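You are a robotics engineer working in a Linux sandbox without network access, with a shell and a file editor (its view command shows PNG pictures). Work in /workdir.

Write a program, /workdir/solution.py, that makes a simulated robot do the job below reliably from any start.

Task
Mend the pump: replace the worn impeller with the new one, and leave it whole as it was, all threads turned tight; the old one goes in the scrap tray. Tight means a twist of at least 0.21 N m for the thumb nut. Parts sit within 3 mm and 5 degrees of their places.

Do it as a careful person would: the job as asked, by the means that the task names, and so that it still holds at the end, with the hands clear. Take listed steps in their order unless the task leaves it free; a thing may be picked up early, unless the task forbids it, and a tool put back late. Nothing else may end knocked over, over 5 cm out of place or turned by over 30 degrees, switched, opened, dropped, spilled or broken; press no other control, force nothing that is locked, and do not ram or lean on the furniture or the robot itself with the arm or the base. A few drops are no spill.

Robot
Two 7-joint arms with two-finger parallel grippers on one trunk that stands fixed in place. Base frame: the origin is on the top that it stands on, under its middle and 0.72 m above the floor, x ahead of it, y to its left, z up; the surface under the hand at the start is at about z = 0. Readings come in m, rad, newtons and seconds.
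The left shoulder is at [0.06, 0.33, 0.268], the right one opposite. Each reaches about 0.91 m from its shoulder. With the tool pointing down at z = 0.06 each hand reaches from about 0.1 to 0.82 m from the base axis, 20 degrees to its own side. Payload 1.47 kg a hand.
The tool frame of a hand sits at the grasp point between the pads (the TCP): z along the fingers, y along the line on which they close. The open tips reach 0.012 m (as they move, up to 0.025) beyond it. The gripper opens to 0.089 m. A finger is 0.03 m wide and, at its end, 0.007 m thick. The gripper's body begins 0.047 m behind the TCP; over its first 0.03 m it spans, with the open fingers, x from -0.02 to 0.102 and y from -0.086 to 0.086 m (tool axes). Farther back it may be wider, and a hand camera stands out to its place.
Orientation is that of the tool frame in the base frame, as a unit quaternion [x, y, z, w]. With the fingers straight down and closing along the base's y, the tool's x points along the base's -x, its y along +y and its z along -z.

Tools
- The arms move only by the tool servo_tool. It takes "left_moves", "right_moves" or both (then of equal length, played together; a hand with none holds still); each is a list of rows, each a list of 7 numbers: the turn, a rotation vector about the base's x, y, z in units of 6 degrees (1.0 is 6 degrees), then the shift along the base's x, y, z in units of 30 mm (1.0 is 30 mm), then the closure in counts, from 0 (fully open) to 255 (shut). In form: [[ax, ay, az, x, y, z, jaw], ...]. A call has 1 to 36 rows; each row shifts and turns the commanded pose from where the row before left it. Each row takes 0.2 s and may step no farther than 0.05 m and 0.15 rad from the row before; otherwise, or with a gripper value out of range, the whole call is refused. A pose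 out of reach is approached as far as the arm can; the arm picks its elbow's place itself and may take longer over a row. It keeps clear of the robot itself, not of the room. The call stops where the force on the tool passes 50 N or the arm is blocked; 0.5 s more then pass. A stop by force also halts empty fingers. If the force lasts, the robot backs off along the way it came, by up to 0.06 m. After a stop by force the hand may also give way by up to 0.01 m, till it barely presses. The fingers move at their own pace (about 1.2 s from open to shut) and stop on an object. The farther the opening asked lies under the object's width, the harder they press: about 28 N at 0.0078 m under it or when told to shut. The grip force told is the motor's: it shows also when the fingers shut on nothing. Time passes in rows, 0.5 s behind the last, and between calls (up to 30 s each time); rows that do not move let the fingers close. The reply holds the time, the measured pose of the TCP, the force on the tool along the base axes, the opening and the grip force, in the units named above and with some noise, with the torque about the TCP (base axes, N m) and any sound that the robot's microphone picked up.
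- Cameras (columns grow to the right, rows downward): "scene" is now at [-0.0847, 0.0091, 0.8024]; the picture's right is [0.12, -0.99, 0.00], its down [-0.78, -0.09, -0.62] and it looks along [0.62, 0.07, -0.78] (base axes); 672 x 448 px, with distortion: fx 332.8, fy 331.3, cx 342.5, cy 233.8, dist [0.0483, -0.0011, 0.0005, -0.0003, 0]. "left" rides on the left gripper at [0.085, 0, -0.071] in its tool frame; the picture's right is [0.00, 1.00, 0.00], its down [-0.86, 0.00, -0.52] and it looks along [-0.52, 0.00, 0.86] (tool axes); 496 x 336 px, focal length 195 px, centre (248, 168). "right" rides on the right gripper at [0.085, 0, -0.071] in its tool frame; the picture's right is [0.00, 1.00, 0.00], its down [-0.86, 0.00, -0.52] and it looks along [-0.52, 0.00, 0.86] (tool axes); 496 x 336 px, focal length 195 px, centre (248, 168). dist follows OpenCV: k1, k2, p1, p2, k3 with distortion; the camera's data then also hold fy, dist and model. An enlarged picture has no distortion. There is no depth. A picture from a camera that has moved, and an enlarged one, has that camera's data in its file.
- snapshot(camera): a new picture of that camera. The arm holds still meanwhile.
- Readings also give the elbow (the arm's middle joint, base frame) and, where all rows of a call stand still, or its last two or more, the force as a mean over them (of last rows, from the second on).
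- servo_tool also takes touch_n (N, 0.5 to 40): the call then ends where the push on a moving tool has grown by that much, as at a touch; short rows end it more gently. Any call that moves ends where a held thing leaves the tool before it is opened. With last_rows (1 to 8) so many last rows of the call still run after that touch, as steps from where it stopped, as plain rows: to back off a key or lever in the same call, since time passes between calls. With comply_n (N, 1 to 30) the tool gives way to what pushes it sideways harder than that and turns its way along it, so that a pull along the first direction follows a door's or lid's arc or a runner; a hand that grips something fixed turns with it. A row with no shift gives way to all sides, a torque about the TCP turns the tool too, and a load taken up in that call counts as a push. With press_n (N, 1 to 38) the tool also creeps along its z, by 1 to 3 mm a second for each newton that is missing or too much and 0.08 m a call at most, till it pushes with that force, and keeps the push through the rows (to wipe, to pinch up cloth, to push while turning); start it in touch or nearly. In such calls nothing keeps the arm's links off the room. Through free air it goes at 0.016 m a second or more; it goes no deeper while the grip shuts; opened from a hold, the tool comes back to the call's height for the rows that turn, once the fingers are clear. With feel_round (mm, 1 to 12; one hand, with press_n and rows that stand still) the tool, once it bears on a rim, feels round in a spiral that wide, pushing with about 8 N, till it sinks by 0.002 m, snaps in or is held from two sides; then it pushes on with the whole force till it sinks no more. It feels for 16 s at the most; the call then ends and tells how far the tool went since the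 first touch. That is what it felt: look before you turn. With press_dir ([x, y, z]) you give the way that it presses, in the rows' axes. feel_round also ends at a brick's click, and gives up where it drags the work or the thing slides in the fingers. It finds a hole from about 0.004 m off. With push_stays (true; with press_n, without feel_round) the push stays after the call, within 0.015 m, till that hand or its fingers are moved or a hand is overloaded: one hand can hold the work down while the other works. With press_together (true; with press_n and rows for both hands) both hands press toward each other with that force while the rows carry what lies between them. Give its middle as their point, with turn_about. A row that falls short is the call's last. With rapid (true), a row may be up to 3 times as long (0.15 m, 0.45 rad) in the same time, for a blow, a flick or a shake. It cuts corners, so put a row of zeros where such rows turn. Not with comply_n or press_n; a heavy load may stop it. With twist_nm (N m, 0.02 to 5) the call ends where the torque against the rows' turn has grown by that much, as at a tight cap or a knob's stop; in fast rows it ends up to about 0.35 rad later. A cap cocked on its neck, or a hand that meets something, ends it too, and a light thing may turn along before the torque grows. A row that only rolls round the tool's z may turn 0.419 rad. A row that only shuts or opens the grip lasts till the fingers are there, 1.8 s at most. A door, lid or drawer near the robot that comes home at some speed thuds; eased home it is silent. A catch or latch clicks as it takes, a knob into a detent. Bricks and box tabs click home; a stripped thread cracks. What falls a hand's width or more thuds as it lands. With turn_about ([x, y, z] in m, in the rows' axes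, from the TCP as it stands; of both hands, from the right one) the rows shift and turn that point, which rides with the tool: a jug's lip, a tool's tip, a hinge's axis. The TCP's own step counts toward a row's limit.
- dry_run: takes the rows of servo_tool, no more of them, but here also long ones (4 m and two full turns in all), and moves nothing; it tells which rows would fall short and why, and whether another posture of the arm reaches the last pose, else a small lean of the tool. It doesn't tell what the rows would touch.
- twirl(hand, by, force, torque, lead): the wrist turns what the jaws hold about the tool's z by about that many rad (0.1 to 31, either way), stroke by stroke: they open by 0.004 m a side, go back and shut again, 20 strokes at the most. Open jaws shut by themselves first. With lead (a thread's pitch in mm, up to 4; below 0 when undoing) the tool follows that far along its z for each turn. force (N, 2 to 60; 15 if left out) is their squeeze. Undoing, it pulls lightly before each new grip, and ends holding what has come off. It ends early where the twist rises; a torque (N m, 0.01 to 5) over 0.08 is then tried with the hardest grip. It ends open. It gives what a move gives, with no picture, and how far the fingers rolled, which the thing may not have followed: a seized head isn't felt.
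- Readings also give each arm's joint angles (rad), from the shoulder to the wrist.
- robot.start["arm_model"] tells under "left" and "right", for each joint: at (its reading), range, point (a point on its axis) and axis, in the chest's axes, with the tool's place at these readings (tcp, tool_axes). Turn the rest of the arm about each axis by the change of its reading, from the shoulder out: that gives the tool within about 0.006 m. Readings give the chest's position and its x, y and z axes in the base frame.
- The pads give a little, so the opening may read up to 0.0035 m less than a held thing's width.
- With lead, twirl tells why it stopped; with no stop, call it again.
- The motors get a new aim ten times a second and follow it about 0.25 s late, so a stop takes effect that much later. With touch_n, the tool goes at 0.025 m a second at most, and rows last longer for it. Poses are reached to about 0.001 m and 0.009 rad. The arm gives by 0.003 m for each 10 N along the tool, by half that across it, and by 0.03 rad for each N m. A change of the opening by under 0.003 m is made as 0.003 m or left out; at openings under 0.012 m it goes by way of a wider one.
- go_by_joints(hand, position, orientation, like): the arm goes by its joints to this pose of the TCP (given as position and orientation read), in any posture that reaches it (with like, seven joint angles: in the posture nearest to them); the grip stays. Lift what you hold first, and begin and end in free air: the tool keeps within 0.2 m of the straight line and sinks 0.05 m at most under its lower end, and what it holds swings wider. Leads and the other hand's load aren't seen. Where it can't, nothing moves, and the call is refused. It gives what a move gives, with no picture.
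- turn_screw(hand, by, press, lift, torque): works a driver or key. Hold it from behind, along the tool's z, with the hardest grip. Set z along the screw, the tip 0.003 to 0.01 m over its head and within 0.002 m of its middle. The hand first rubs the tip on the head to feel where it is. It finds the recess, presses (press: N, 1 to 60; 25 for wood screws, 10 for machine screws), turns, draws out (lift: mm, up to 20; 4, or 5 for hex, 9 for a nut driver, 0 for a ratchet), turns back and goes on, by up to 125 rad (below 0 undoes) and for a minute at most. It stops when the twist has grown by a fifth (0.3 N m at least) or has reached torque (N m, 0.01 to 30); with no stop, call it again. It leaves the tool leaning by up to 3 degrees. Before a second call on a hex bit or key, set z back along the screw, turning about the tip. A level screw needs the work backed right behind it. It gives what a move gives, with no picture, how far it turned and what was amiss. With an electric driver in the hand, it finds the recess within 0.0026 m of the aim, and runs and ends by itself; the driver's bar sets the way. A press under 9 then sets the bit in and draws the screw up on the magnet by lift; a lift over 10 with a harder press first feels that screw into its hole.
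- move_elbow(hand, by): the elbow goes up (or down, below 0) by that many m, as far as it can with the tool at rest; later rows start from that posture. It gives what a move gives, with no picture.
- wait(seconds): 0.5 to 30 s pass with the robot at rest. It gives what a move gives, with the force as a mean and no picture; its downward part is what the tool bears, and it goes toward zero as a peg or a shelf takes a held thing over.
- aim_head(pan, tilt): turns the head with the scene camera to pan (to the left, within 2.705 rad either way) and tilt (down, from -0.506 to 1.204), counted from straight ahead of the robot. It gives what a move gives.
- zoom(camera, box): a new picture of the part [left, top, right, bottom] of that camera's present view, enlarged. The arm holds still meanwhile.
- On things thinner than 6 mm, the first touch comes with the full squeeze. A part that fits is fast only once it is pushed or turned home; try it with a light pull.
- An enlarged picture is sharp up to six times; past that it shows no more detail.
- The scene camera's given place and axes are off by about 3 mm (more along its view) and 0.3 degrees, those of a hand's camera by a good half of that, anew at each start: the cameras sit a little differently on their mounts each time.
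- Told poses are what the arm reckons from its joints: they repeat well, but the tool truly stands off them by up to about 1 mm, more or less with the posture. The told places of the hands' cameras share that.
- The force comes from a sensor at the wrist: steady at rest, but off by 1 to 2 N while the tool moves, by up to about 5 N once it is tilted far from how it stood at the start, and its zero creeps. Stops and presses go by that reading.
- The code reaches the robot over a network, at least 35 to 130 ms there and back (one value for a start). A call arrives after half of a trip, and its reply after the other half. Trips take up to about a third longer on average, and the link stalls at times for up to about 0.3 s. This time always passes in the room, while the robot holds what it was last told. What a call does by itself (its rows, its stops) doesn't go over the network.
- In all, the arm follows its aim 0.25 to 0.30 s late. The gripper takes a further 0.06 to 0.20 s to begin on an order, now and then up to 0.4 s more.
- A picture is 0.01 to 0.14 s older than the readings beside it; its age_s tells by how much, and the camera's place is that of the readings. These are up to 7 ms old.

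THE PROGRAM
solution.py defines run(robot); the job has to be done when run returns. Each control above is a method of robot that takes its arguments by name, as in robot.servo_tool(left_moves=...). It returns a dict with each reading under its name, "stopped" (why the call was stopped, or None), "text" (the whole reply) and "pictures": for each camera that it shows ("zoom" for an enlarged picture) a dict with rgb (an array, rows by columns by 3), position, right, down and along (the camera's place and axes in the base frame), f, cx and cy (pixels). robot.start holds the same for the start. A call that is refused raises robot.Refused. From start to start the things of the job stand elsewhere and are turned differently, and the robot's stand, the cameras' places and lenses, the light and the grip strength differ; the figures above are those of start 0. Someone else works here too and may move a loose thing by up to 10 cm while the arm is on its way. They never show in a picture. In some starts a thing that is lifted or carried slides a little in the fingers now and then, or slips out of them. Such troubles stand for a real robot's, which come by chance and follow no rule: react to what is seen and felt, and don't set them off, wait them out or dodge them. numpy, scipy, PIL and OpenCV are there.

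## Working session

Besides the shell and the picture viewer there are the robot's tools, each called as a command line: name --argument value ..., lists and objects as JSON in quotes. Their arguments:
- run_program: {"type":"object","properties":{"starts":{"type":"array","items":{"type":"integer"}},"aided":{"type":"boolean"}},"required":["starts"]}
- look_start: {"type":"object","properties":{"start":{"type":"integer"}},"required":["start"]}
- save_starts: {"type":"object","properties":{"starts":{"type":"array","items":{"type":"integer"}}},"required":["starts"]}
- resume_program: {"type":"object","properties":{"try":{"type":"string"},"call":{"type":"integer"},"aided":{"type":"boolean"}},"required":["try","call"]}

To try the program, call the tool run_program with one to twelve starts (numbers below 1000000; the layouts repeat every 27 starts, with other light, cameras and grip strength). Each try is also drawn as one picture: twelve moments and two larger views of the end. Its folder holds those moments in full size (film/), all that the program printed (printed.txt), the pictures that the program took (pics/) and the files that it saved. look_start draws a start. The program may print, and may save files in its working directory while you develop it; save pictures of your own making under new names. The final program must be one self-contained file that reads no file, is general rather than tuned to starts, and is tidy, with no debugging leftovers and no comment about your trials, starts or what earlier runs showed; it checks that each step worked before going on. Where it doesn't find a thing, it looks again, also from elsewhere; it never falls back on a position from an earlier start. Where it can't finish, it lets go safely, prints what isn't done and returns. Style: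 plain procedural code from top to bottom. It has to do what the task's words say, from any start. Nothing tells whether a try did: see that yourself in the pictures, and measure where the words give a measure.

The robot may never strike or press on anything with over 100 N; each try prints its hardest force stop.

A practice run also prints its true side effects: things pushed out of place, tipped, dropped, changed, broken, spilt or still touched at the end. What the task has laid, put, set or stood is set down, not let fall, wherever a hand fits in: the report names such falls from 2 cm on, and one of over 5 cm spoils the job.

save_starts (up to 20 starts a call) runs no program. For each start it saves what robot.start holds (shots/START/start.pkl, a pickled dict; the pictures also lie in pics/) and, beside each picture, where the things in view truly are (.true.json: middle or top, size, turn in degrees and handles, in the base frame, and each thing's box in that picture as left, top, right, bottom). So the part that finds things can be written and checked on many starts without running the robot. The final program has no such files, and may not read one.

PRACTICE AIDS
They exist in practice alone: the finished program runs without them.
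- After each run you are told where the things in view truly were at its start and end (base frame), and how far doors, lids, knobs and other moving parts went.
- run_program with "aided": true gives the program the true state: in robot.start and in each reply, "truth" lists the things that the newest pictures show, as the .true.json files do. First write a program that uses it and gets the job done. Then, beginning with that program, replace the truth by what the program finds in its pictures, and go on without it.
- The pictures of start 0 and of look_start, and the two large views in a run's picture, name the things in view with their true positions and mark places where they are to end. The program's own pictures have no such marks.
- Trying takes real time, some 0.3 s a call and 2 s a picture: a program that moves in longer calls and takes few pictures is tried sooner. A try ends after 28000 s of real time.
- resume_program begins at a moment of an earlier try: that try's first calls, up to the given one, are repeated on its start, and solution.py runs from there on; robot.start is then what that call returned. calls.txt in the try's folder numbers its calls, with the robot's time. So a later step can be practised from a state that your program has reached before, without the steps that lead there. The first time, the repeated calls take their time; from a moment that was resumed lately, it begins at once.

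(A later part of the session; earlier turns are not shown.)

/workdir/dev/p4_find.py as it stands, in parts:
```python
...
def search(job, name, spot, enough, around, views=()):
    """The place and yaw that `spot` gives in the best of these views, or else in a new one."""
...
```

run_program --starts '[9,12,16,25,26,36,39,43,52,53]' --aided true

```text
start 9: the program ran to its end; ended at 61 s after 24 calls; force stops 0; side effects: none; picture: runs/016_start9/film.png
truly, at the start (base frame, m): new impeller middle [0.449, 0.201, 0.02], turned -109.0 degrees; pump cover middle [0.45, 0.06, 0.09], turned 180.0 degrees; thumb nut middle [0.518, 0.06, 0.089], turned 180.0 degrees; thumb nut middle [0.382, 0.06, 0.089], turned 180.0 degrees; worn impeller middle [0.45, 0.06, 0.072], turned 180.0 degrees; scrap top [0.675, 0.078, 0.004], turned -145.0 degrees; leaflet middle [0.696, -0.217, 0.133], turned -180.0 degrees; scrap tray middle [0.675, 0.078, 0.018], turned -145.0 degrees
truly, at the end (base frame, m): new impeller middle [0.496, 0.23, 0.02], turned 155.0 degrees; pump cover middle [0.45, 0.06, 0.09], turned 180.0 degrees; thumb nut middle [0.518, 0.06, 0.089], turned 180.0 degrees; thumb nut middle [0.382, 0.06, 0.089], turned 180.0 degrees; worn impeller middle [0.45, 0.06, 0.072], turned 180.0 degrees; scrap top [0.675, 0.078, 0.004], turned -145.0 degrees; scrap tray middle [0.675, 0.078, 0.018], turned -145.0 degrees
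[   0.0 #0] == survey dry runs 0
[  21.2 #5]   snapshot scene v001
[  21.2 #5]   spot_tray (np.float64(1.11), [680.0, 70.0, 0.0])
[  21.2 #5]   spot_part ('new impeller', 1.11, [445.6, 200.2, 0.0])
[  21.2 #5]   spot_part ('new impeller', 1.03, [448.6, 200.2, 0.0])
[  21.2 #5]   spot_part ('new impeller', 1.08, [448.6, 194.2, 0.0])
[  21.2 #5]   spot_part ('new impeller', 1.09, [445.6, 200.2, 0.0])
[  21.2 #5] == set_aside thumb nut dry runs 0
[  21.2 #6]   choose_grasp ('new impeller', ('left', [1.31, -0.0]))
[  30.4 #8]   look new impeller v002 at [448.1, 200.8, 0.0] moved [2.4, 0.6] share 0.92 err [-0.9, -0.2, 0.0] true tilt 0 yaw -109.0
[  41.3 #16] REL lifted tcp [448.6, 200.5, 64.9] part in tool [0.5, 0.2, 28.9] (0, 176, [0.016, 0.056]) 0.022 27.9
[  42.5 #17] REL up tcp [448.1, 200.3, 169.9] part in tool [0.6, -0.2, 28.9] (0, 172, [0.121, 0.161]) 0.0216 27.6
[  46.5 #18] REL 0 tcp [354.1, 180.8, 170.4] part in tool [-0.1, -0.1, 29.4] (0, 172, [0.121, 0.161]) 0.0216 27.8
[  49.2 #19] REL 1 tcp [582.4, 155.6, 168.9] part in tool [0.5, 0.4, 28.9] (0, 172, [0.12, 0.16]) 0.0216 27.8
[  51.9 #20] REL 2 tcp [384.3, 274.4, 171.2] part in tool [0.9, -0.1, 29.2] (0, 171, [0.122, 0.162]) 0.0216 27.5
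[  54.7 #21] REL 3 tcp [550.5, 79.5, 170.4] part in tool [0.5, -0.6, 29.4] (0, 171, [0.121, 0.161]) 0.0216 28.2
[  57.3 #22] REL 4 tcp [372.3, 226.8, 169.3] part in tool [0.7, -0.4, 29.3] (0, 171, [0.12, 0.161]) 0.0216 28.4
[  59.3 #23]    stop {} stopped in row 8 (left hand): the held thing left the tool; the commanded pose is now the measured one [551.8, 234.1, 175.3] [0.3, 0.7, 0.2] 0.02 0.0 heard: thud
[  59.3 #23] REL setback the new impeller slipped out of the fingers
[  60.9 #24] REL after tcp [552.1, 233.9, 175.3] part in tool [-54.4, 15.1, 155.2] (0, 167, [0.0, 0.04]) 0.0 20.5
Stopped, as experiment over. Not done: take off the first nut; take off the second nut; take off the cover; lay the worn impeller in the scrap tray; fit the new impeller; fit the cover; fit and tighten the first nut; fit and tighten the second nut

start 12: the program ran to its end; ended at 82 s after 38 calls; force stops 0; side effects: none; picture: runs/016_start12/film.png
truly, at the start (base frame, m): new impeller middle [0.648, 0.181, 0.02], turned -134.0 degrees; pump cover middle [0.45, 0.06, 0.09], turned 180.0 degrees; thumb nut middle [0.518, 0.06, 0.089], turned 180.0 degrees; thumb nut middle [0.382, 0.06, 0.089], turned 180.0 degrees; worn impeller middle [0.45, 0.06, 0.072], turned 180.0 degrees; scrap top [0.67, -0.06, 0.004], turned 180.0 degrees; leaflet middle [0.626, -0.265, 0.133], turned -179.0 degrees
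truly, at the end (base frame, m): new impeller middle [0.48, 0.187, 0.02], turned -138.0 degrees; pump cover middle [0.45, 0.06, 0.09], turned 180.0 degrees; thumb nut middle [0.518, 0.06, 0.089], turned 180.0 degrees; thumb nut middle [0.382, 0.06, 0.089], turned 180.0 degrees; scrap top [0.67, -0.06, 0.004], turned 180.0 degrees; scrap tray middle [0.67, -0.06, 0.018], turned 180.0 degrees
 spot_part ('new impeller', 1.02, [648.9, 180.0, 0.0])
[  20.9 #5]   spot_part ('new impeller', 1.07, [642.9, 177.0, 0.0])
[  20.9 #5]   spot_part ('new impeller', 1.0, [645.9, 174.0, 0.0])
[  20.9 #5] == set_aside thumb nut dry runs 0
[  20.9 #6]   choose_grasp ('new impeller', ('left', [-0.52, -0.0]))
[  30.9 #8]   look new impeller v002 at [648.1, 181.9, 0.0] moved [5.2, 4.8] share 0.82 err [0.1, 0.9, 0.0] true tilt 0 yaw -134.0
Setback: the fingers missed the new impeller
[  46.6 #17]   choose_grasp ('new impeller', ('left', [-0.52, -0.0]))
[  49.2 #19]   look new impeller v003 at [640.8, 172.9, 0.0] moved [-7.3, -8.9] share 0.10 err [35.8, 61.9, 0.0] true tilt 0 yaw -134.0
[  49.2 #20]   snapshot left v004
[  49.2 #20]   spot_part ('new impeller', 1.06, [607.1, 110.9, 0.0])
[  49.2 #21]   choose_grasp ('new impeller', ('left', [-0.26, 0.0]))
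[  51.4 #23]   look new impeller v005 at [604.5, 111.8, 0.0] moved [-2.6, 0.9] share 0.76 err [-0.5, 0.8, 0.0] true tilt 0 yaw -134.0
[  60.6 #29] REL lifted tcp [604.8, 111.8, 64.5] part in tool [0.1, -0.4, 28.5] (0, 241, [0.016, 0.056]) 0.022 27.6
[  62.0 #30] REL up tcp [604.0, 111.8, 170.4] part in tool [1.0, -0.3, 28.4] (1, 241, [0.122, 0.163]) 0.022 27.8
[  64.9 #31] REL 0 tcp [345.5, 162.8, 169.9] part in tool [0.2, -0.5, 27.9] (0, 240, [0.122, 0.162]) 0.022 28.2
[  67.5 #32] REL 1 tcp [570.6, 125.7, 169.3] part in tool [0.1, -0.4, 28.3] (0, 241, [0.121, 0.161]) 0.022 27.5
[  70.2 #33] REL 2 tcp [380.2, 254.2, 170.4] part in tool [0.9, -0.3, 28.4] (1, 241, [0.122, 0.163]) 0.022 28.1
[  73.0 #34] REL 3 tcp [534.7, 51.4, 169.7] part in tool [0.2, -0.6, 28.7] (0, 241, [0.121, 0.162]) 0.022 27.9
[  75.7 #35] REL 4 tcp [366.2, 208.4, 170.1] part in tool [0.5, -0.9, 28.1] (0, 240, [0.122, 0.162]) 0.022 27.6
[  78.4 #36] REL 5 tcp [595.7, 203.8, 170.1] part in tool [0.3, -0.3, 28.1] (0, 241, [0.122, 0.162]) 0.022 28.1
[  80.3 #37]    stop {} stopped in row 7 (left hand): the held thing left the tool; the commanded pose is now the measured one [435.2, 177.9, 175.0] [0.0, 0.6, -0.6] 0.02 0.0 
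[  80.3 #37] REL setback the new impeller slipped out of the fingers
[  81.9 #38] REL after tcp [435.5, 177.8, 175.2] part in tool [43.8, -11.2, 155.3] (0, 224, [0.0, 0.04]) 0.0 23.3
Stopped, as experiment over. Not done: take off the first nut; take off the second nut; take off the cover; lay the worn impeller in the scrap tray; fit the new impeller; fit the cover; fit and tighten the first nut; fit and tighten the second nut

start 16: the program ran to its end; ended at 89 s after 39 calls; force stops 0; side effects: none; picture: runs/016_start16/film.png
truly, at the start (base frame, m): new impeller middle [0.345, 0.191, 0.02], turned -59.0 degrees; pump cover middle [0.35, 0.06, 0.09], turned 180.0 degrees; thumb nut middle [0.418, 0.06, 0.089], turned 180.0 degrees; thumb nut middle [0.282, 0.06, 0.089], turned 180.0 degrees; worn impeller middle [0.35, 0.06, 0.072], turned 180.0 degrees; scrap top [0.57, -0.06, 0.004], turned 180.0 degrees; leaflet middle [0.571, -0.28, 0.133], turned -175.0 degrees; scrap tray middle [0.57, -0.06, 0.018], turned 180.0 degrees
truly, at the end (base frame, m): new impeller middle [0.161, 0.131, 0.02], turned -73.0 degrees; pump cover middle [0.35, 0.06, 0.09], turned 180.0 degrees; thumb nut middle [0.418, 0.06, 0.089], turned 180.0 degrees; thumb nut middle [0.282, 0.06, 0.089], turned 180.0 degrees; worn impeller middle [0.35, 0.06, 0.072], turned 180.0 degrees; scrap top [0.57, -0.06, 0.004], turned 180.0 degrees
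', ('right', [1.57, 0.0]))
[  33.5 #9]   look new impeller v002 at [344.9, 191.2, 0.0] moved [-1.6, 0.9] share 0.93 err [-0.1, 0.2, 0.0] true tilt 0 yaw -59.0
[  44.0 #16] REL lifted tcp [345.1, 191.1, 64.6] part in tool [-0.1, -0.3, 28.6] (0, 211, [0.016, 0.056]) 0.022 28.4
[  45.2 #17] REL up tcp [345.3, 191.2, 170.0] part in tool [-0.1, -0.3, 28.0] (1, 211, [0.121, 0.162]) 0.022 27.4
[  48.2 #18] REL 0 tcp [260.2, -68.3, 169.9] part in tool [0.0, -0.2, 27.9] (1, 211, [0.121, 0.163]) 0.022 28.3
[  50.8 #19] REL 1 tcp [324.4, 153.0, 170.2] part in tool [-0.1, -0.5, 28.2] (0, 211, [0.122, 0.162]) 0.022 28.0
[  53.4 #20] REL 2 tcp [172.2, -20.0, 169.9] part in tool [0.0, -0.2, 27.9] (0, 211, [0.121, 0.162]) 0.022 27.8
[  56.2 #21] REL 3 tcp [393.9, 108.5, 170.1] part in tool [0.5, 0.1, 28.1] (1, 211, [0.121, 0.162]) 0.022 28.1
[  58.9 #22] REL 4 tcp [218.3, -40.8, 169.2] part in tool [0.5, -0.5, 28.2] (1, 211, [0.121, 0.162]) 0.022 27.6
[  61.5 #23] REL 5 tcp [248.9, 186.6, 171.0] part in tool [-0.5, 0.3, 28.0] (0, 211, [0.122, 0.163]) 0.022 27.8
[  64.3 #24] REL 6 tcp [259.6, -67.7, 169.9] part in tool [0.5, -0.6, 27.9] (1, 212, [0.121, 0.162]) 0.022 28.1
[  66.9 #25] REL 7 tcp [324.0, 152.7, 170.0] part in tool [0.5, -0.0, 28.0] (1, 212, [0.121, 0.162]) 0.022 27.9
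[  69.6 #26] REL 8 tcp [172.7, -20.3, 169.6] part in tool [0.4, 0.2, 27.6] (1, 212, [0.121, 0.162]) 0.022 27.4
[  72.5 #27] REL 9 tcp [393.8, 107.7, 170.0] part in tool [0.4, -0.1, 28.0] (0, 212, [0.122, 0.162]) 0.022 27.5
[  75.1 #28] REL 10 tcp [217.9, -40.8, 169.8] part in tool [-0.3, 0.1, 27.8] (0, 211, [0.121, 0.162]) 0.022 28.0
[  77.7 #29] REL 11 tcp [249.7, 186.7, 170.8] part in tool [0.1, 0.5, 27.8] (1, 212, [0.122, 0.163]) 0.022 28.1
      dry: : row 2, 3 (row 2: the arm would meet the other arm; short by 0.03 m and 0.07 rad; another posture of the arm 
      dry: : row 2, 3 (row 2: the arm would meet the other arm; short by 0.055 m and 0.0 rad; another posture of the arm 
[  80.1 #34]   held new impeller v003 slid [0.7, 0.1, -2.0] [-3.3  0. ] share 0.94 err [-0.8, -0.7, -2.2] true tilt 0 yaw -73.0
[  85.9 #37]    stop {'touch_n': 4}  [161.0, 132.7, 47.9] [0.2, 0.0, 0.6] 0.0 0.022 
[  89.1 #39]   let_go ('new impeller', [160.3, 130.5, -2.3])
Stopped, as experiment over. Not done: take off the first nut; take off the second nut; take off the cover; lay the worn impeller in the scrap tray; fit the new impeller; fit the cover; fit and tighten the first nut; fit and tighten the second nut

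start 25: the program ran to its end; ended at 51 s after 21 calls; force stops 0; side effects: none; picture: runs/016_start25/film.png
truly, at the start (base frame, m): new impeller middle [0.481, 0.227, 0.02], turned -94.0 degrees; pump cover middle [0.5, 0.06, 0.09], turned 180.0 degrees; thumb nut middle [0.568, 0.06, 0.089], turned 180.0 degrees; thumb nut middle [0.432, 0.06, 0.089], turned 180.0 degrees; worn impeller middle [0.5, 0.06, 0.072], turned 180.0 degrees; scrap top [0.72, -0.06, 0.004], turned 180.0 degrees; leaflet middle [0.592, -0.288, 0.133], turned -179.0 degrees
truly, at the end (base frame, m): new impeller middle [0.522, 0.229, 0.02], turned -162.0 degrees; pump cover middle [0.5, 0.06, 0.09], turned 180.0 degrees; thumb nut middle [0.568, 0.06, 0.089], turned 180.0 degrees; thumb nut middle [0.432, 0.06, 0.089], turned 180.0 degrees; worn impeller middle [0.5, 0.06, 0.072], turned 180.0 degrees; scrap top [0.72, -0.06, 0.004], turned 180.0 degrees; scrap tray middle [0.72, -0.06, 0.018], turned 180.0 degrees
[   0.0 #0] == survey dry runs 0
[  20.6 #5]   snapshot scene v001
[  20.6 #5]   spot_tray (np.float64(1.11), [725.0, -65.0, 0.0])
[  20.6 #5]   spot_part ('new impeller', 1.04, [478.6, 226.7, 0.0])
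[  20.6 #5]   spot_part ('new impeller', 1.05, [481.6, 226.7, 0.0])
[  20.6 #5]   spot_part ('new impeller', 1.03, [478.6, 220.7, 0.0])
[  20.6 #5]   spot_part ('new impeller', 1.05, [478.6, 226.7, 0.0])
[  20.6 #5] == set_aside thumb nut dry runs 0
[  20.6 #6]   choose_grasp ('new impeller', ('left', [0.79, 0.0]))
[  29.8 #8]   look new impeller v002 at [480.4, 224.9, 0.0] moved [-1.2, -1.8] share 0.76 err [-0.6, -2.1, 0.0] true tilt 0 yaw -94.0
[  40.6 #16] REL lifted tcp [480.4, 225.1, 64.2] part in tool [2.4, -0.3, 28.2] (0, 221, [0.016, 0.056]) 0.0216 27.9
[  41.8 #17] REL up tcp [479.8, 224.5, 171.3] part in tool [1.9, -0.1, 28.3] (1, 221, [0.123, 0.164]) 0.0216 27.8
[  44.9 #18] REL 0 tcp [364.7, 204.0, 168.9] part in tool [1.9, -0.9, 28.9] (0, 221, [0.12, 0.161]) 0.0216 27.8
[  47.5 #19] REL 1 tcp [594.0, 197.3, 169.5] part in tool [1.9, -0.2, 28.5] (0, 221, [0.121, 0.161]) 0.0216 28.0
[  49.1 #20]    stop {} stopped in row 6 (left hand): the held thing left the tool; the commanded pose is now the measured one [484.7, 250.9, 175.9] [0.3, 0.0, -0.4] 0.0 0.0 heard: thud
[  49.1 #20] REL setback the new impeller slipped out of the fingers
[  50.7 #21] REL after tcp [484.5, 251.0, 176.0] part in tool [32.5, 27.3, 156.3] (0, 189, [0.0, 0.04]) 0.0 21.7
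Stopped, as experiment over. Not done: take off the first nut; take off the second nut; take off the cover; lay the worn impeller in the scrap tray; fit the new impeller; fit the cover; fit and tighten the first nut; fit and tighten the second nut

start 26: the program ran to its end; ended at 88 s after 38 calls; force stops 0; side effects: tp impeller is still touched; picture: runs/016_start26/film.png
truly, at the start (base frame, m): new impeller middle [0.502, 0.228, 0.02], turned 25.0 degrees; pump cover middle [0.45, 0.06, 0.09], turned 180.0 degrees; thumb nut middle [0.518, 0.06, 0.089], turned 180.0 degrees; thumb nut middle [0.382, 0.06, 0.089], turned 180.0 degrees; worn impeller middle [0.45, 0.06, 0.072], turned 180.0 degrees; scrap top [0.67, -0.06, 0.004], turned 180.0 degrees; leaflet middle [0.576, -0.291, 0.133], turned 178.0 degrees
truly, at the end (base frame, m): new impeller middle [0.279, -0.047, 0.032], turned -63.0 degrees; pump cover middle [0.45, 0.06, 0.09], turned 180.0 degrees; thumb nut middle [0.518, 0.06, 0.089], turned 180.0 degrees; thumb nut middle [0.382, 0.06, 0.089], turned 180.0 degrees; worn impeller middle [0.45, 0.06, 0.072], turned 180.0 degrees; scrap top [0.67, -0.06, 0.004], turned 180.0 degrees; leaflet middle [0.576, -0.291, 0.133], turned 178.0 degrees; scrap tray middle [0.67, -0.06, 0.018], turned 180.0 degrees
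new impeller', 1.08, [503.6, 225.7, 0.0])
[  20.7 #5] == set_aside thumb nut dry runs 0
[  20.7 #6]   choose_grasp ('new impeller', ('left', [0.26, 0.0]))
[  29.8 #8]   look new impeller v002 at [499.3, 230.9, 0.0] moved [-1.3, 8.2] share 0.94 err [-2.7, 2.9, 0.0] true tilt 0 yaw 25.0
[  42.2 #18] REL lifted tcp [498.8, 230.5, 64.6] part in tool [1.2, -0.2, 28.6] (0, 11, [0.016, 0.056]) 0.0216 26.3
[  43.6 #19] REL up tcp [498.4, 230.3, 169.9] part in tool [1.7, -0.3, 28.9] (0, 11, [0.121, 0.161]) 0.0216 25.9
[  45.6 #20] REL 0 tcp [367.5, 210.3, 169.4] part in tool [1.5, -0.2, 28.4] (0, 10, [0.121, 0.161]) 0.0216 25.7
[  48.3 #21] REL 1 tcp [596.7, 208.5, 170.7] part in tool [0.9, -0.7, 28.7] (1, 11, [0.122, 0.163]) 0.0216 25.3
[  51.1 #22] REL 2 tcp [388.9, 306.1, 169.3] part in tool [1.4, -0.4, 28.3] (0, 11, [0.12, 0.161]) 0.0216 25.1
[  54.0 #23] REL 3 tcp [573.3, 129.1, 170.8] part in tool [1.7, -0.5, 28.8] (0, 11, [0.122, 0.162]) 0.0216 26.5
[  56.6 #24] REL 4 tcp [381.4, 257.3, 169.6] part in tool [1.8, -0.1, 28.6] (0, 11, [0.121, 0.161]) 0.0216 25.9
[  59.3 #25] REL 5 tcp [609.6, 290.4, 169.5] part in tool [1.1, 0.5, 28.5] (1, 11, [0.12, 0.162]) 0.0216 25.9
[  62.1 #26] REL 6 tcp [366.3, 209.4, 171.0] part in tool [1.7, 0.6, 29.0] (0, 11, [0.122, 0.163]) 0.0216 25.5
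[  64.8 #27] REL 7 tcp [597.3, 208.4, 169.6] part in tool [1.5, 0.2, 28.6] (1, 11, [0.12, 0.161]) 0.0216 26.0
[  67.4 #28] REL 8 tcp [388.8, 306.8, 170.1] part in tool [1.4, -0.3, 29.1] (0, 11, [0.121, 0.162]) 0.0216 26.1
[  70.2 #29] REL 9 tcp [573.1, 128.2, 169.6] part in tool [0.8, -0.1, 28.6] (0, 10, [0.121, 0.161]) 0.0216 25.6
[  72.9 #30] REL 10 tcp [381.3, 258.0, 171.0] part in tool [1.6, 0.6, 29.0] (0, 11, [0.122, 0.162]) 0.0216 25.1
[  75.5 #31] REL 11 tcp [609.4, 290.0, 169.0] part in tool [1.6, -0.2, 29.0] (0, 11, [0.12, 0.161]) 0.0216 26.0
[  80.7 #34]   held new impeller v003 slid [-5.1, 0.4, -3.5] [23.5 -0. ] share 0.65 err [1.3, -1.3, -5.9] true tilt 0 yaw -64.0
[  86.5 #37]    stop {'touch_n': 4}  [275.9, -35.1, 57.7] [-0.6, -0.7, -0.4] 0.04 0.0216 
[  86.5 #37] REL setback the new impeller found no firm footing
[  88.2 #38] REL after tcp [275.9, -35.2, 57.7] part in tool [1.1, -0.1, 28.4] (21, 12, [-0.003, 0.066]) 0.0216 25.7
Stopped, as experiment over. Not done: take off the first nut; take off the second nut; take off the cover; lay the worn impeller in the scrap tray; fit the new impeller; fit the cover; fit and tighten the first nut; fit and tighten the second nut

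start 36: the program ran to its end; ended at 52 s after 21 calls; force stops 0; side effects: none; picture: runs/016_start36/film.png
truly, at the start (base frame, m): new impeller middle [0.449, 0.201, 0.02], turned -109.0 degrees; pump cover middle [0.45, 0.06, 0.09], turned 180.0 degrees; thumb nut middle [0.518, 0.06, 0.089], turned 180.0 degrees; thumb nut middle [0.382, 0.06, 0.089], turned 180.0 degrees; worn impeller middle [0.45, 0.06, 0.072], turned 180.0 degrees; scrap top [0.675, 0.078, 0.004], turned -145.0 degrees; leaflet middle [0.696, -0.217, 0.133], turned -180.0 degrees; scrap tray middle [0.675, 0.078, 0.018], turned -145.0 degrees
truly, at the end (base frame, m): new impeller middle [0.392, 0.261, 0.02], turned -172.0 degrees; pump cover middle [0.45, 0.06, 0.09], turned 180.0 degrees; thumb nut middle [0.518, 0.06, 0.089], turned 180.0 degrees; thumb nut middle [0.382, 0.06, 0.089], turned 180.0 degrees; worn impeller middle [0.45, 0.06, 0.072], turned 180.0 degrees; scrap top [0.675, 0.078, 0.004], turned -145.0 degrees; scrap tray middle [0.675, 0.078, 0.018], turned -145.0 degrees
[   0.0 #0] == survey dry runs 0
[  21.2 #5]   snapshot scene v001
[  21.2 #5]   spot_tray (np.float64(1.13), [685.0, 75.0, 0.0])
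[  21.2 #5]   spot_part ('new impeller', 1.07, [453.8, 204.6, 0.0])
[  21.2 #5]   spot_part ('new impeller', 1.1, [447.8, 201.6, 0.0])
[  21.2 #5]   spot_part ('new impeller', 1.07, [447.8, 198.6, 0.0])
[  21.2 #5]   spot_part ('new impeller', 1.09, [453.8, 204.6, 0.0])
[  21.2 #5] == set_aside thumb nut dry runs 0
[  21.2 #6]   choose_grasp ('new impeller', ('left', [1.31, -0.0]))
[  30.0 #8]   look new impeller v002 at [449.1, 198.2, 0.0] moved [1.2, -3.3] share 0.89 err [0.1, -2.8, 0.0] true tilt 0 yaw -109.0
[  40.4 #16] REL lifted tcp [449.1, 198.1, 64.5] part in tool [2.9, -0.8, 29.5] (0, 176, [0.015, 0.055]) 0.022 28.3
[  41.6 #17] REL up tcp [448.6, 198.6, 170.6] part in tool [2.5, -0.2, 29.6] (0, 176, [0.121, 0.161]) 0.022 28.0
[  45.7 #18] REL 0 tcp [353.8, 178.4, 170.1] part in tool [2.7, 0.1, 29.1] (0, 176, [0.12, 0.161]) 0.022 28.2
[  48.3 #19] REL 1 tcp [581.6, 153.4, 169.9] part in tool [2.5, -0.4, 28.9] (0, 176, [0.121, 0.161]) 0.022 27.9
[  50.8 #20]    stop {} stopped in row 10 (left hand): the held thing left the tool; the commanded pose is now the measured one [383.9, 272.3, 170.6] [0.2, -0.2, 0.6] 0.01 0.0 heard: thud
[  50.8 #20] REL setback the new impeller slipped out of the fingers
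[  52.4 #21] REL after tcp [383.9, 272.3, 170.4] part in tool [2.4, 13.8, 150.4] (0, 164, [0.0, 0.04]) 0.0 20.8
Stopped, as experiment over. Not done: take off the first nut; take off the second nut; take off the cover; lay the worn impeller in the scrap tray; fit the new impeller; fit the cover; fit and tighten the first nut; fit and tighten the second nut

start 39: the program ran to its end; ended at 86 s after 34 calls; force stops 0; side effects: tp impeller is still touched; picture: runs/016_start39/film.png
truly, at the start (base frame, m): new impeller middle [0.648, 0.181, 0.02], turned -134.0 degrees; pump cover middle [0.45, 0.06, 0.09], turned 180.0 degrees; thumb nut middle [0.518, 0.06, 0.089], turned 180.0 degrees; thumb nut middle [0.382, 0.06, 0.089], turned 180.0 degrees; worn impeller middle [0.45, 0.06, 0.072], turned 180.0 degrees; scrap top [0.67, -0.06, 0.004], turned 180.0 degrees; leaflet middle [0.626, -0.265, 0.133], turned -179.0 degrees; scrap tray middle [0.67, -0.06, 0.018], turned 180.0 degrees
truly, at the end (base frame, m): new impeller middle [0.259, -0.005, 0.032], turned -178.0 degrees; pump cover middle [0.45, 0.06, 0.09], turned 180.0 degrees; thumb nut middle [0.518, 0.06, 0.089], turned 180.0 degrees; thumb nut middle [0.382, 0.06, 0.089], turned 180.0 degrees; worn impeller middle [0.45, 0.06, 0.072], turned 180.0 degrees; scrap top [0.67, -0.06, 0.004], turned 180.0 degrees; scrap tray middle [0.67, -0.06, 0.018], turned 180.0 degrees
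0.0])
[  20.8 #5] == set_aside thumb nut dry runs 0
[  20.8 #6]   choose_grasp ('new impeller', ('left', [-0.52, -0.0]))
[  30.5 #8]   look new impeller v002 at [646.4, 177.7, 0.0] moved [-0.1, -0.4] share 0.81 err [-1.6, -3.3, 0.0] true tilt 0 yaw -134.0
[  39.7 #14] REL lifted tcp [646.4, 177.5, 64.3] part in tool [-0.6, -0.3, 28.3] (0, 257, [0.016, 0.056]) 0.0217 28.2
[  41.1 #15] REL up tcp [646.8, 177.3, 170.2] part in tool [-0.2, -0.6, 28.2] (0, 257, [0.122, 0.162]) 0.0217 28.3
[  44.1 #16] REL 0 tcp [363.4, 200.5, 170.3] part in tool [-0.7, -0.3, 28.3] (0, 257, [0.122, 0.162]) 0.0217 28.0
[  46.8 #17] REL 1 tcp [593.1, 191.9, 169.5] part in tool [-0.1, -0.1, 28.5] (0, 257, [0.121, 0.162]) 0.0217 28.1
[  49.4 #18] REL 2 tcp [387.3, 295.7, 170.4] part in tool [-0.2, -0.2, 28.4] (0, 256, [0.122, 0.163]) 0.0217 27.7
[  52.3 #19] REL 3 tcp [565.9, 113.8, 169.6] part in tool [-0.8, -0.6, 27.6] (0, 257, [0.121, 0.162]) 0.0217 27.5
[  55.0 #20] REL 4 tcp [379.0, 246.9, 169.8] part in tool [-0.1, 0.0, 27.8] (0, 256, [0.122, 0.162]) 0.0217 27.8
[  57.7 #21] REL 5 tcp [607.8, 272.2, 170.8] part in tool [-0.8, 0.3, 27.8] (0, 256, [0.122, 0.163]) 0.0217 27.9
[  60.5 #22] REL 6 tcp [362.3, 200.0, 169.2] part in tool [-0.2, -0.2, 28.2] (0, 257, [0.121, 0.161]) 0.0217 27.7
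[  63.1 #23] REL 7 tcp [592.4, 191.8, 170.5] part in tool [-0.5, -0.2, 28.5] (1, 256, [0.122, 0.163]) 0.0217 27.6
[  65.8 #24] REL 8 tcp [388.3, 295.5, 169.8] part in tool [-0.3, -0.6, 27.8] (0, 256, [0.121, 0.162]) 0.0217 28.2
[  68.6 #25] REL 9 tcp [565.5, 113.9, 169.8] part in tool [-0.5, 0.0, 27.8] (0, 256, [0.122, 0.162]) 0.0217 28.0
[  71.3 #26] REL 10 tcp [378.6, 246.8, 169.9] part in tool [-0.4, -0.3, 27.9] (0, 257, [0.122, 0.162]) 0.0217 27.9
[  73.9 #27] REL 11 tcp [608.2, 272.3, 170.3] part in tool [-0.3, 0.1, 28.3] (0, 256, [0.122, 0.162]) 0.0217 28.1
[  78.9 #30]   held new impeller v003 slid [-4.9, -0.6, -4.9] [22.2  0. ] share 0.62 err [0.0, -3.2, -6.0] true tilt 0 yaw -179.0
[  84.5 #33]    stop {'touch_n': 4}  [257.2, 5.1, 58.0] [0.0, -0.1, -0.8] 0.0 0.0217 
[  84.5 #33] REL setback the new impeller found no firm footing
[  86.1 #34] REL after tcp [256.2, 5.0, 57.8] part in tool [-0.0, -0.2, 27.8] (20, 257, [-0.002, 0.065]) 0.0217 27.5
Stopped, as experiment over. Not done: take off the first nut; take off the second nut; take off the cover; lay the worn impeller in the scrap tray; fit the new impeller; fit the cover; fit and tighten the first nut; fit and tighten the second nut

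start 43: the program ran to its end; ended at 91 s after 38 calls; force stops 0; side effects: none; picture: runs/016_start43/film.png
truly, at the start (base frame, m): new impeller middle [0.345, 0.191, 0.02], turned -59.0 degrees; pump cover middle [0.35, 0.06, 0.09], turned -180.0 degrees; thumb nut middle [0.418, 0.06, 0.089], turned -180.0 degrees; thumb nut middle [0.282, 0.06, 0.089], turned -180.0 degrees; worn impeller middle [0.35, 0.06, 0.072], turned -180.0 degrees; scrap top [0.57, -0.06, 0.004], turned -180.0 degrees; leaflet middle [0.571, -0.28, 0.133], turned -175.0 degrees; scrap tray middle [0.57, -0.06, 0.018], turned -180.0 degrees
truly, at the end (base frame, m): new impeller middle [0.159, 0.129, 0.02], turned -74.0 degrees; pump cover middle [0.35, 0.06, 0.09], turned -180.0 degrees; thumb nut middle [0.418, 0.06, 0.089], turned -180.0 degrees; thumb nut middle [0.282, 0.06, 0.089], turned -180.0 degrees; worn impeller middle [0.35, 0.06, 0.072], turned -180.0 degrees; scrap top [0.57, -0.06, 0.004], turned -180.0 degrees
r', ('right', [1.57, 0.0]))
[  33.5 #9]   look new impeller v002 at [347.3, 192.3, 0.0] moved [2.1, 3.8] share 0.93 err [2.3, 1.3, 0.0] true tilt 0 yaw -59.0
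[  43.6 #15] REL lifted tcp [347.3, 192.6, 64.7] part in tool [-0.6, -0.3, 28.7] (0, 211, [0.016, 0.056]) 0.022 27.8
[  44.9 #16] REL up tcp [347.1, 191.7, 169.6] part in tool [-0.8, -0.0, 28.6] (0, 211, [0.121, 0.161]) 0.022 28.0
[  48.0 #17] REL 0 tcp [260.9, -67.8, 170.4] part in tool [-1.4, 0.0, 28.4] (0, 211, [0.121, 0.162]) 0.022 28.2
[  50.7 #18] REL 1 tcp [324.8, 152.3, 169.8] part in tool [-1.4, -0.1, 28.8] (0, 211, [0.121, 0.161]) 0.022 28.0
[  53.4 #19] REL 2 tcp [173.4, -21.2, 170.1] part in tool [-0.9, 0.4, 29.1] (0, 211, [0.121, 0.161]) 0.022 28.1
[  56.2 #20] REL 3 tcp [394.7, 107.4, 169.4] part in tool [-1.5, -0.6, 28.4] (0, 212, [0.12, 0.161]) 0.022 27.6
[  58.9 #21] REL 4 tcp [217.3, -41.0, 170.8] part in tool [-1.0, 0.2, 28.8] (0, 212, [0.122, 0.162]) 0.022 28.8
[  61.7 #22] REL 5 tcp [250.5, 187.0, 169.9] part in tool [-1.0, -0.1, 28.9] (0, 212, [0.121, 0.161]) 0.022 28.0
[  64.6 #23] REL 6 tcp [260.5, -68.1, 170.0] part in tool [-0.9, -0.4, 29.0] (0, 212, [0.121, 0.161]) 0.022 27.6
[  67.2 #24] REL 7 tcp [325.6, 151.9, 170.4] part in tool [-0.9, 0.3, 29.4] (0, 211, [0.121, 0.162]) 0.022 27.2
[  69.9 #25] REL 8 tcp [172.8, -20.8, 169.3] part in tool [-1.4, -0.3, 29.3] (0, 212, [0.12, 0.16]) 0.022 27.7
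[  72.8 #26] REL 9 tcp [394.6, 107.3, 169.7] part in tool [-1.2, 0.3, 28.7] (0, 211, [0.12, 0.161]) 0.022 27.2
[  75.7 #27] REL 10 tcp [219.0, -41.0, 170.2] part in tool [-1.0, 0.0, 29.2] (0, 211, [0.121, 0.161]) 0.022 27.5
[  78.4 #28] REL 11 tcp [249.7, 186.9, 170.5] part in tool [-1.0, -0.1, 29.5] (0, 211, [0.121, 0.162]) 0.022 28.0
      dry: : row 2, 3 (row 2: the arm would meet the other arm; short by 0.035 m and 0.087 rad; another posture of the ar
      dry: : row 2, 3 (row 2: the arm would meet the other arm; short by 0.059 m and 0.0 rad; another posture of the arm 
[  81.1 #33]   held new impeller v003 slid [0.8, -1.2, 0.3] [-1.3  0. ] share 0.91 err [1.7, 1.3, 0.7] true tilt 0 yaw -74.0
[  87.2 #36]    stop {'touch_n': 4}  [158.7, 131.5, 48.9] [0.0, -0.1, 0.3] 0.0 0.022 
[  90.5 #38]   let_go ('new impeller', [160.0, 131.0, 0.4])
Stopped, as experiment over. Not done: take off the first nut; take off the second nut; take off the cover; lay the worn impeller in the scrap tray; fit the new impeller; fit the cover; fit and tighten the first nut; fit and tighten the second nut

start 52: the program ran to its end; ended at 87 s after 37 calls; force stops 0; side effects: none; picture: runs/016_start52/film.png
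truly, at the start (base frame, m): new impeller middle [0.481, 0.227, 0.02], turned -94.0 degrees; pump cover middle [0.5, 0.06, 0.09], turned 180.0 degrees; thumb nut middle [0.568, 0.06, 0.089], turned 180.0 degrees; thumb nut middle [0.432, 0.06, 0.089], turned 180.0 degrees; worn impeller middle [0.5, 0.06, 0.072], turned 180.0 degrees; scrap top [0.72, -0.06, 0.004], turned 180.0 degrees; leaflet middle [0.592, -0.288, 0.133], turned -179.0 degrees
truly, at the end (base frame, m): new impeller middle [0.301, 0.068, 0.02], turned 161.0 degrees; pump cover middle [0.5, 0.06, 0.09], turned 180.0 degrees; thumb nut middle [0.568, 0.06, 0.089], turned 180.0 degrees; thumb nut middle [0.432, 0.06, 0.089], turned 180.0 degrees; scrap top [0.72, -0.06, 0.004], turned 180.0 degrees; scrap tray middle [0.72, -0.06, 0.018], turned 180.0 degrees
 [478.3, 224.8, 0.0])
[  20.6 #5]   spot_part ('new impeller', 1.07, [481.3, 221.8, 0.0])
[  20.6 #5]   spot_part ('new impeller', 1.03, [487.3, 224.8, 0.0])
[  20.6 #5] == set_aside thumb nut dry runs 0
[  20.6 #6]   choose_grasp ('new impeller', ('left', [0.79, 0.0]))
[  29.5 #8]   look new impeller v002 at [477.9, 226.5, 0.0] moved [-0.4, 1.7] share 0.92 err [-3.1, -0.5, 0.0] true tilt 0 yaw -94.0
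[  39.9 #16] REL lifted tcp [477.6, 226.4, 64.6] part in tool [2.7, 0.6, 28.6] (0, 221, [0.016, 0.056]) 0.0216 28.2
[  41.1 #17] REL up tcp [477.1, 226.5, 169.8] part in tool [3.1, 1.1, 28.8] (0, 221, [0.121, 0.161]) 0.0216 27.8
[  44.1 #18] REL 0 tcp [365.2, 203.4, 170.2] part in tool [4.0, -0.3, 29.2] (0, 221, [0.121, 0.162]) 0.0216 28.2
[  46.8 #19] REL 1 tcp [594.0, 197.7, 170.0] part in tool [3.9, -0.2, 29.0] (1, 220, [0.121, 0.162]) 0.0216 27.3
[  49.4 #20] REL 2 tcp [388.2, 299.7, 169.9] part in tool [3.9, 0.8, 28.9] (0, 220, [0.121, 0.161]) 0.0216 27.9
[  52.2 #21] REL 3 tcp [568.1, 119.5, 170.4] part in tool [3.6, 1.2, 28.4] (0, 221, [0.122, 0.162]) 0.0216 27.6
[  54.9 #22] REL 4 tcp [379.8, 250.8, 169.2] part in tool [3.4, 0.0, 28.2] (0, 221, [0.12, 0.161]) 0.0216 27.9
[  57.5 #23] REL 5 tcp [609.0, 279.0, 170.6] part in tool [4.0, 0.6, 28.6] (0, 221, [0.122, 0.162]) 0.0216 27.7
[  60.5 #24] REL 6 tcp [364.4, 203.4, 169.8] part in tool [3.6, 0.3, 28.8] (0, 220, [0.121, 0.161]) 0.0216 27.5
[  63.1 #25] REL 7 tcp [594.0, 197.5, 169.9] part in tool [3.8, 0.8, 28.9] (0, 220, [0.121, 0.162]) 0.0216 27.6
[  65.7 #26] REL 8 tcp [388.1, 299.3, 170.2] part in tool [3.9, -0.0, 28.2] (0, 220, [0.121, 0.162]) 0.0216 27.6
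[  68.7 #27] REL 9 tcp [568.0, 118.5, 170.3] part in tool [4.1, -0.0, 28.3] (1, 221, [0.121, 0.162]) 0.0216 28.0
[  71.3 #28] REL 10 tcp [380.0, 251.2, 170.1] part in tool [4.0, 0.4, 29.1] (0, 220, [0.121, 0.162]) 0.0216 27.8
[  73.9 #29] REL 11 tcp [608.4, 279.4, 170.2] part in tool [3.4, 1.3, 29.2] (0, 221, [0.121, 0.162]) 0.0216 28.5
[  78.0 #32]   held new impeller v003 slid [3.7, -0.5, 1.2] [-3.  0.] share 0.93 err [-1.4, 0.9, 0.8] true tilt 0 yaw 161.0
[  83.8 #35]    stop {'touch_n': 4}  [299.7, 71.0, 48.6] [-0.2, -0.1, 0.5] 0.0 0.0216 
[  87.0 #37]   let_go ('new impeller', [300.1, 69.8, 1.1])
Stopped, as experiment over. Not done: take off the first nut; take off the second nut; take off the cover; lay the worn impeller in the scrap tray; fit the new impeller; fit the cover; fit and tighten the first nut; fit and tighten the second nut

start 53: the program ran to its end; ended at 75 s after 31 calls; force stops 0; side effects: none; picture: runs/016_start53/film.png
truly, at the start (base frame, m): new impeller middle [0.502, 0.228, 0.02], turned 25.0 degrees; pump cover middle [0.45, 0.06, 0.09], turned 180.0 degrees; thumb nut middle [0.518, 0.06, 0.089], turned 180.0 degrees; thumb nut middle [0.382, 0.06, 0.089], turned 180.0 degrees; worn impeller middle [0.45, 0.06, 0.072], turned 180.0 degrees; scrap top [0.67, -0.06, 0.004], turned 180.0 degrees; leaflet middle [0.576, -0.291, 0.133], turned 178.0 degrees
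truly, at the end (base frame, m): new impeller middle [0.553, 0.214, 0.02], turned 12.0 degrees; pump cover middle [0.45, 0.06, 0.09], turned 180.0 degrees; thumb nut middle [0.518, 0.06, 0.089], turned 180.0 degrees; thumb nut middle [0.382, 0.06, 0.089], turned 180.0 degrees; worn impeller middle [0.45, 0.06, 0.072], turned 180.0 degrees; scrap top [0.67, -0.06, 0.004], turned 180.0 degrees; scrap tray middle [0.67, -0.06, 0.018], turned 180.0 degrees
, 0.0])
[  20.6 #5]   spot_part ('new impeller', 1.08, [510.8, 221.2, 0.0])
[  20.6 #5] == set_aside thumb nut dry runs 0
[  20.6 #6]   choose_grasp ('new impeller', ('left', [0.26, 0.0]))
[  29.5 #8]   look new impeller v002 at [500.9, 226.1, 0.0] moved [-9.9, 4.9] share 0.85 err [-1.1, -1.9, 0.0] true tilt 0 yaw 25.0
[  39.2 #15] REL lifted tcp [500.3, 226.0, 64.6] part in tool [0.8, 0.3, 29.6] (0, 10, [0.015, 0.056]) 0.0216 26.0
[  40.4 #16] REL up tcp [500.1, 226.1, 170.2] part in tool [1.0, 0.4, 29.2] (0, 10, [0.121, 0.161]) 0.0216 26.0
[  42.4 #17] REL 0 tcp [366.0, 207.0, 170.3] part in tool [1.0, -0.4, 29.3] (0, 12, [0.121, 0.161]) 0.0216 25.8
[  45.0 #18] REL 1 tcp [596.1, 204.1, 170.1] part in tool [1.0, -0.0, 29.1] (0, 12, [0.121, 0.161]) 0.0216 25.8
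[  47.6 #19] REL 2 tcp [388.8, 303.7, 169.4] part in tool [1.4, 0.2, 29.4] (0, 11, [0.12, 0.16]) 0.0216 26.3
[  50.5 #20] REL 3 tcp [570.8, 123.6, 170.0] part in tool [1.0, -0.1, 29.0] (1, 12, [0.12, 0.161]) 0.0216 25.9
[  53.1 #21] REL 4 tcp [381.1, 254.6, 170.1] part in tool [1.4, 0.3, 29.1] (1, 12, [0.12, 0.161]) 0.0216 25.9
[  55.7 #22] REL 5 tcp [608.9, 284.9, 170.2] part in tool [1.2, -0.1, 29.2] (0, 12, [0.121, 0.161]) 0.0216 25.5
[  58.5 #23] REL 6 tcp [364.7, 206.6, 170.0] part in tool [1.5, -0.1, 29.0] (0, 12, [0.121, 0.161]) 0.0216 26.2
[  61.1 #24] REL 7 tcp [595.7, 203.6, 170.4] part in tool [1.3, 0.1, 29.4] (0, 12, [0.121, 0.161]) 0.0216 25.6
[  63.8 #25] REL 8 tcp [388.5, 302.7, 169.4] part in tool [0.7, 0.5, 29.4] (0, 12, [0.119, 0.16]) 0.0216 25.6
[  66.6 #26] REL 9 tcp [570.0, 124.7, 170.5] part in tool [0.9, -0.4, 29.5] (0, 12, [0.121, 0.161]) 0.0216 25.7
[  69.2 #27] REL 10 tcp [381.7, 255.7, 169.6] part in tool [0.6, -0.3, 29.6] (0, 12, [0.12, 0.16]) 0.0216 26.1
[  71.8 #28] REL 11 tcp [608.8, 284.7, 170.2] part in tool [0.5, -0.2, 29.2] (0, 12, [0.121, 0.161]) 0.0216 25.9
[  73.8 #30]    stop {} stopped in row 7 (left hand): the held thing left the tool; the commanded pose is now the measured one [533.2, 160.2, 175.8] [0.3, -0.1, 0.0] 0.01 0.0 heard: thud
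[  73.8 #30] REL setback the new impeller slipped out of the fingers
[  75.4 #31] REL after tcp [533.2, 160.2, 175.7] part in tool [21.2, -53.4, 155.7] (0, 11, [0.0, 0.04]) 0.0 20.8
Stopped, as experiment over. Not done: take off the first nut; take off the second nut; take off the cover; lay the worn impeller in the scrap tray; fit the new impeller; fit the cover; fit and tighten the first nut; fit and tighten the second nut
```

```bash
cd /workdir; cat > dev/rel.py <<'EOF'
import glob,re,sys,numpy as np
for d in sorted(glob.glob(f'/workdir/runs/{sys.argv[1]}_*')):
    print(d.split('/')[-1]); last=None
    for l in open(d+'/printed.txt'):
        m=re.search(r'part in tool \[(.*?)\] \((\d+), (\d+)',l)
        if m:
            v=np.array([*eval(m.group(1)),int(m.group(2)),int(m.group(3))])
            if last is None or abs(v-last).max()>1.6: print('   ',l.strip()[:170]); last=v
        elif 'etback' in l or 'Error' in l: print('   ',l.strip()[:150])
EOF
python3 dev/rel.py 016
```

```text
016_start12
    Setback: the fingers missed the new impeller
    [  60.6 #29] REL lifted tcp [604.8, 111.8, 64.5] part in tool [0.1, -0.4, 28.5] (0, 241, [0.016, 0.056]) 0.022 27.6
    [  80.3 #37] REL setback the new impeller slipped out of the fingers
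    [  81.9 #38] REL after tcp [435.5, 177.8, 175.2] part in tool [43.8, -11.2, 155.3] (0, 224, [0.0, 0.04]) 0.0 23.3
016_start16
    [  44.0 #16] REL lifted tcp [345.1, 191.1, 64.6] part in tool [-0.1, -0.3, 28.6] (0, 211, [0.016, 0.056]) 0.022 28.4
016_start25
    [  40.6 #16] REL lifted tcp [480.4, 225.1, 64.2] part in tool [2.4, -0.3, 28.2] (0, 221, [0.016, 0.056]) 0.0216 27.9
    [  49.1 #20] REL setback the new impeller slipped out of the fingers
    [  50.7 #21] REL after tcp [484.5, 251.0, 176.0] part in tool [32.5, 27.3, 156.3] (0, 189, [0.0, 0.04]) 0.0 21.7
016_start26
    [  42.2 #18] REL lifted tcp [498.8, 230.5, 64.6] part in tool [1.2, -0.2, 28.6] (0, 11, [0.016, 0.056]) 0.0216 26.3
    [  86.5 #37] REL setback the new impeller found no firm footing
    [  88.2 #38] REL after tcp [275.9, -35.2, 57.7] part in tool [1.1, -0.1, 28.4] (21, 12, [-0.003, 0.066]) 0.0216 25.7
016_start36
    [  40.4 #16] REL lifted tcp [449.1, 198.1, 64.5] part in tool [2.9, -0.8, 29.5] (0, 176, [0.015, 0.055]) 0.022 28.3
    [  50.8 #20] REL setback the new impeller slipped out of the fingers
    [  52.4 #21] REL after tcp [383.9, 272.3, 170.4] part in tool [2.4, 13.8, 150.4] (0, 164, [0.0, 0.04]) 0.0 20.8
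016_start39
    [  39.7 #14] REL lifted tcp [646.4, 177.5, 64.3] part in tool [-0.6, -0.3, 28.3] (0, 257, [0.016, 0.056]) 0.0217 28.2
    [  84.5 #33] REL setback the new impeller found no firm footing
    [  86.1 #34] REL after tcp [256.2, 5.0, 57.8] part in tool [-0.0, -0.2, 27.8] (20, 257, [-0.002, 0.065]) 0.0217 27.5
016_start43
    [  43.6 #15] REL lifted tcp [347.3, 192.6, 64.7] part in tool [-0.6, -0.3, 28.7] (0, 211, [0.016, 0.056]) 0.022 27.8
016_start52
    [  39.9 #16] REL lifted tcp [477.6, 226.4, 64.6] part in tool [2.7, 0.6, 28.6] (0, 221, [0.016, 0.056]) 0.0216 28.2
016_start53
    [  39.2 #15] REL lifted tcp [500.3, 226.0, 64.6] part in tool [0.8, 0.3, 29.6] (0, 10, [0.015, 0.056]) 0.0216 26.0
    [  42.4 #17] REL 0 tcp [366.0, 207.0, 170.3] part in tool [1.0, -0.4, 29.3] (0, 12, [0.121, 0.161]) 0.0216 25.8
    [  73.8 #30] REL setback the new impeller slipped out of the fingers
    [  75.4 #31] REL after tcp [533.2, 160.2, 175.7] part in tool [21.2, -53.4, 155.7] (0, 11, [0.0, 0.04]) 0.0 20.8
016_start9
    [  41.3 #16] REL lifted tcp [448.6, 200.5, 64.9] part in tool [0.5, 0.2, 28.9] (0, 176, [0.016, 0.056]) 0.022 27.9
    [  42.5 #17] REL up tcp [448.1, 200.3, 169.9] part in tool [0.6, -0.2, 28.9] (0, 172, [0.121, 0.161]) 0.0216 27.6
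    [  59.3 #23] REL setback the new impeller slipped out of the fingers
    [  60.9 #24] REL after tcp [552.1, 233.9, 175.3] part in tool [-54.4, 15.1, 155.2] (0, 167, [0.0, 0.04]) 0.0 20.5
```

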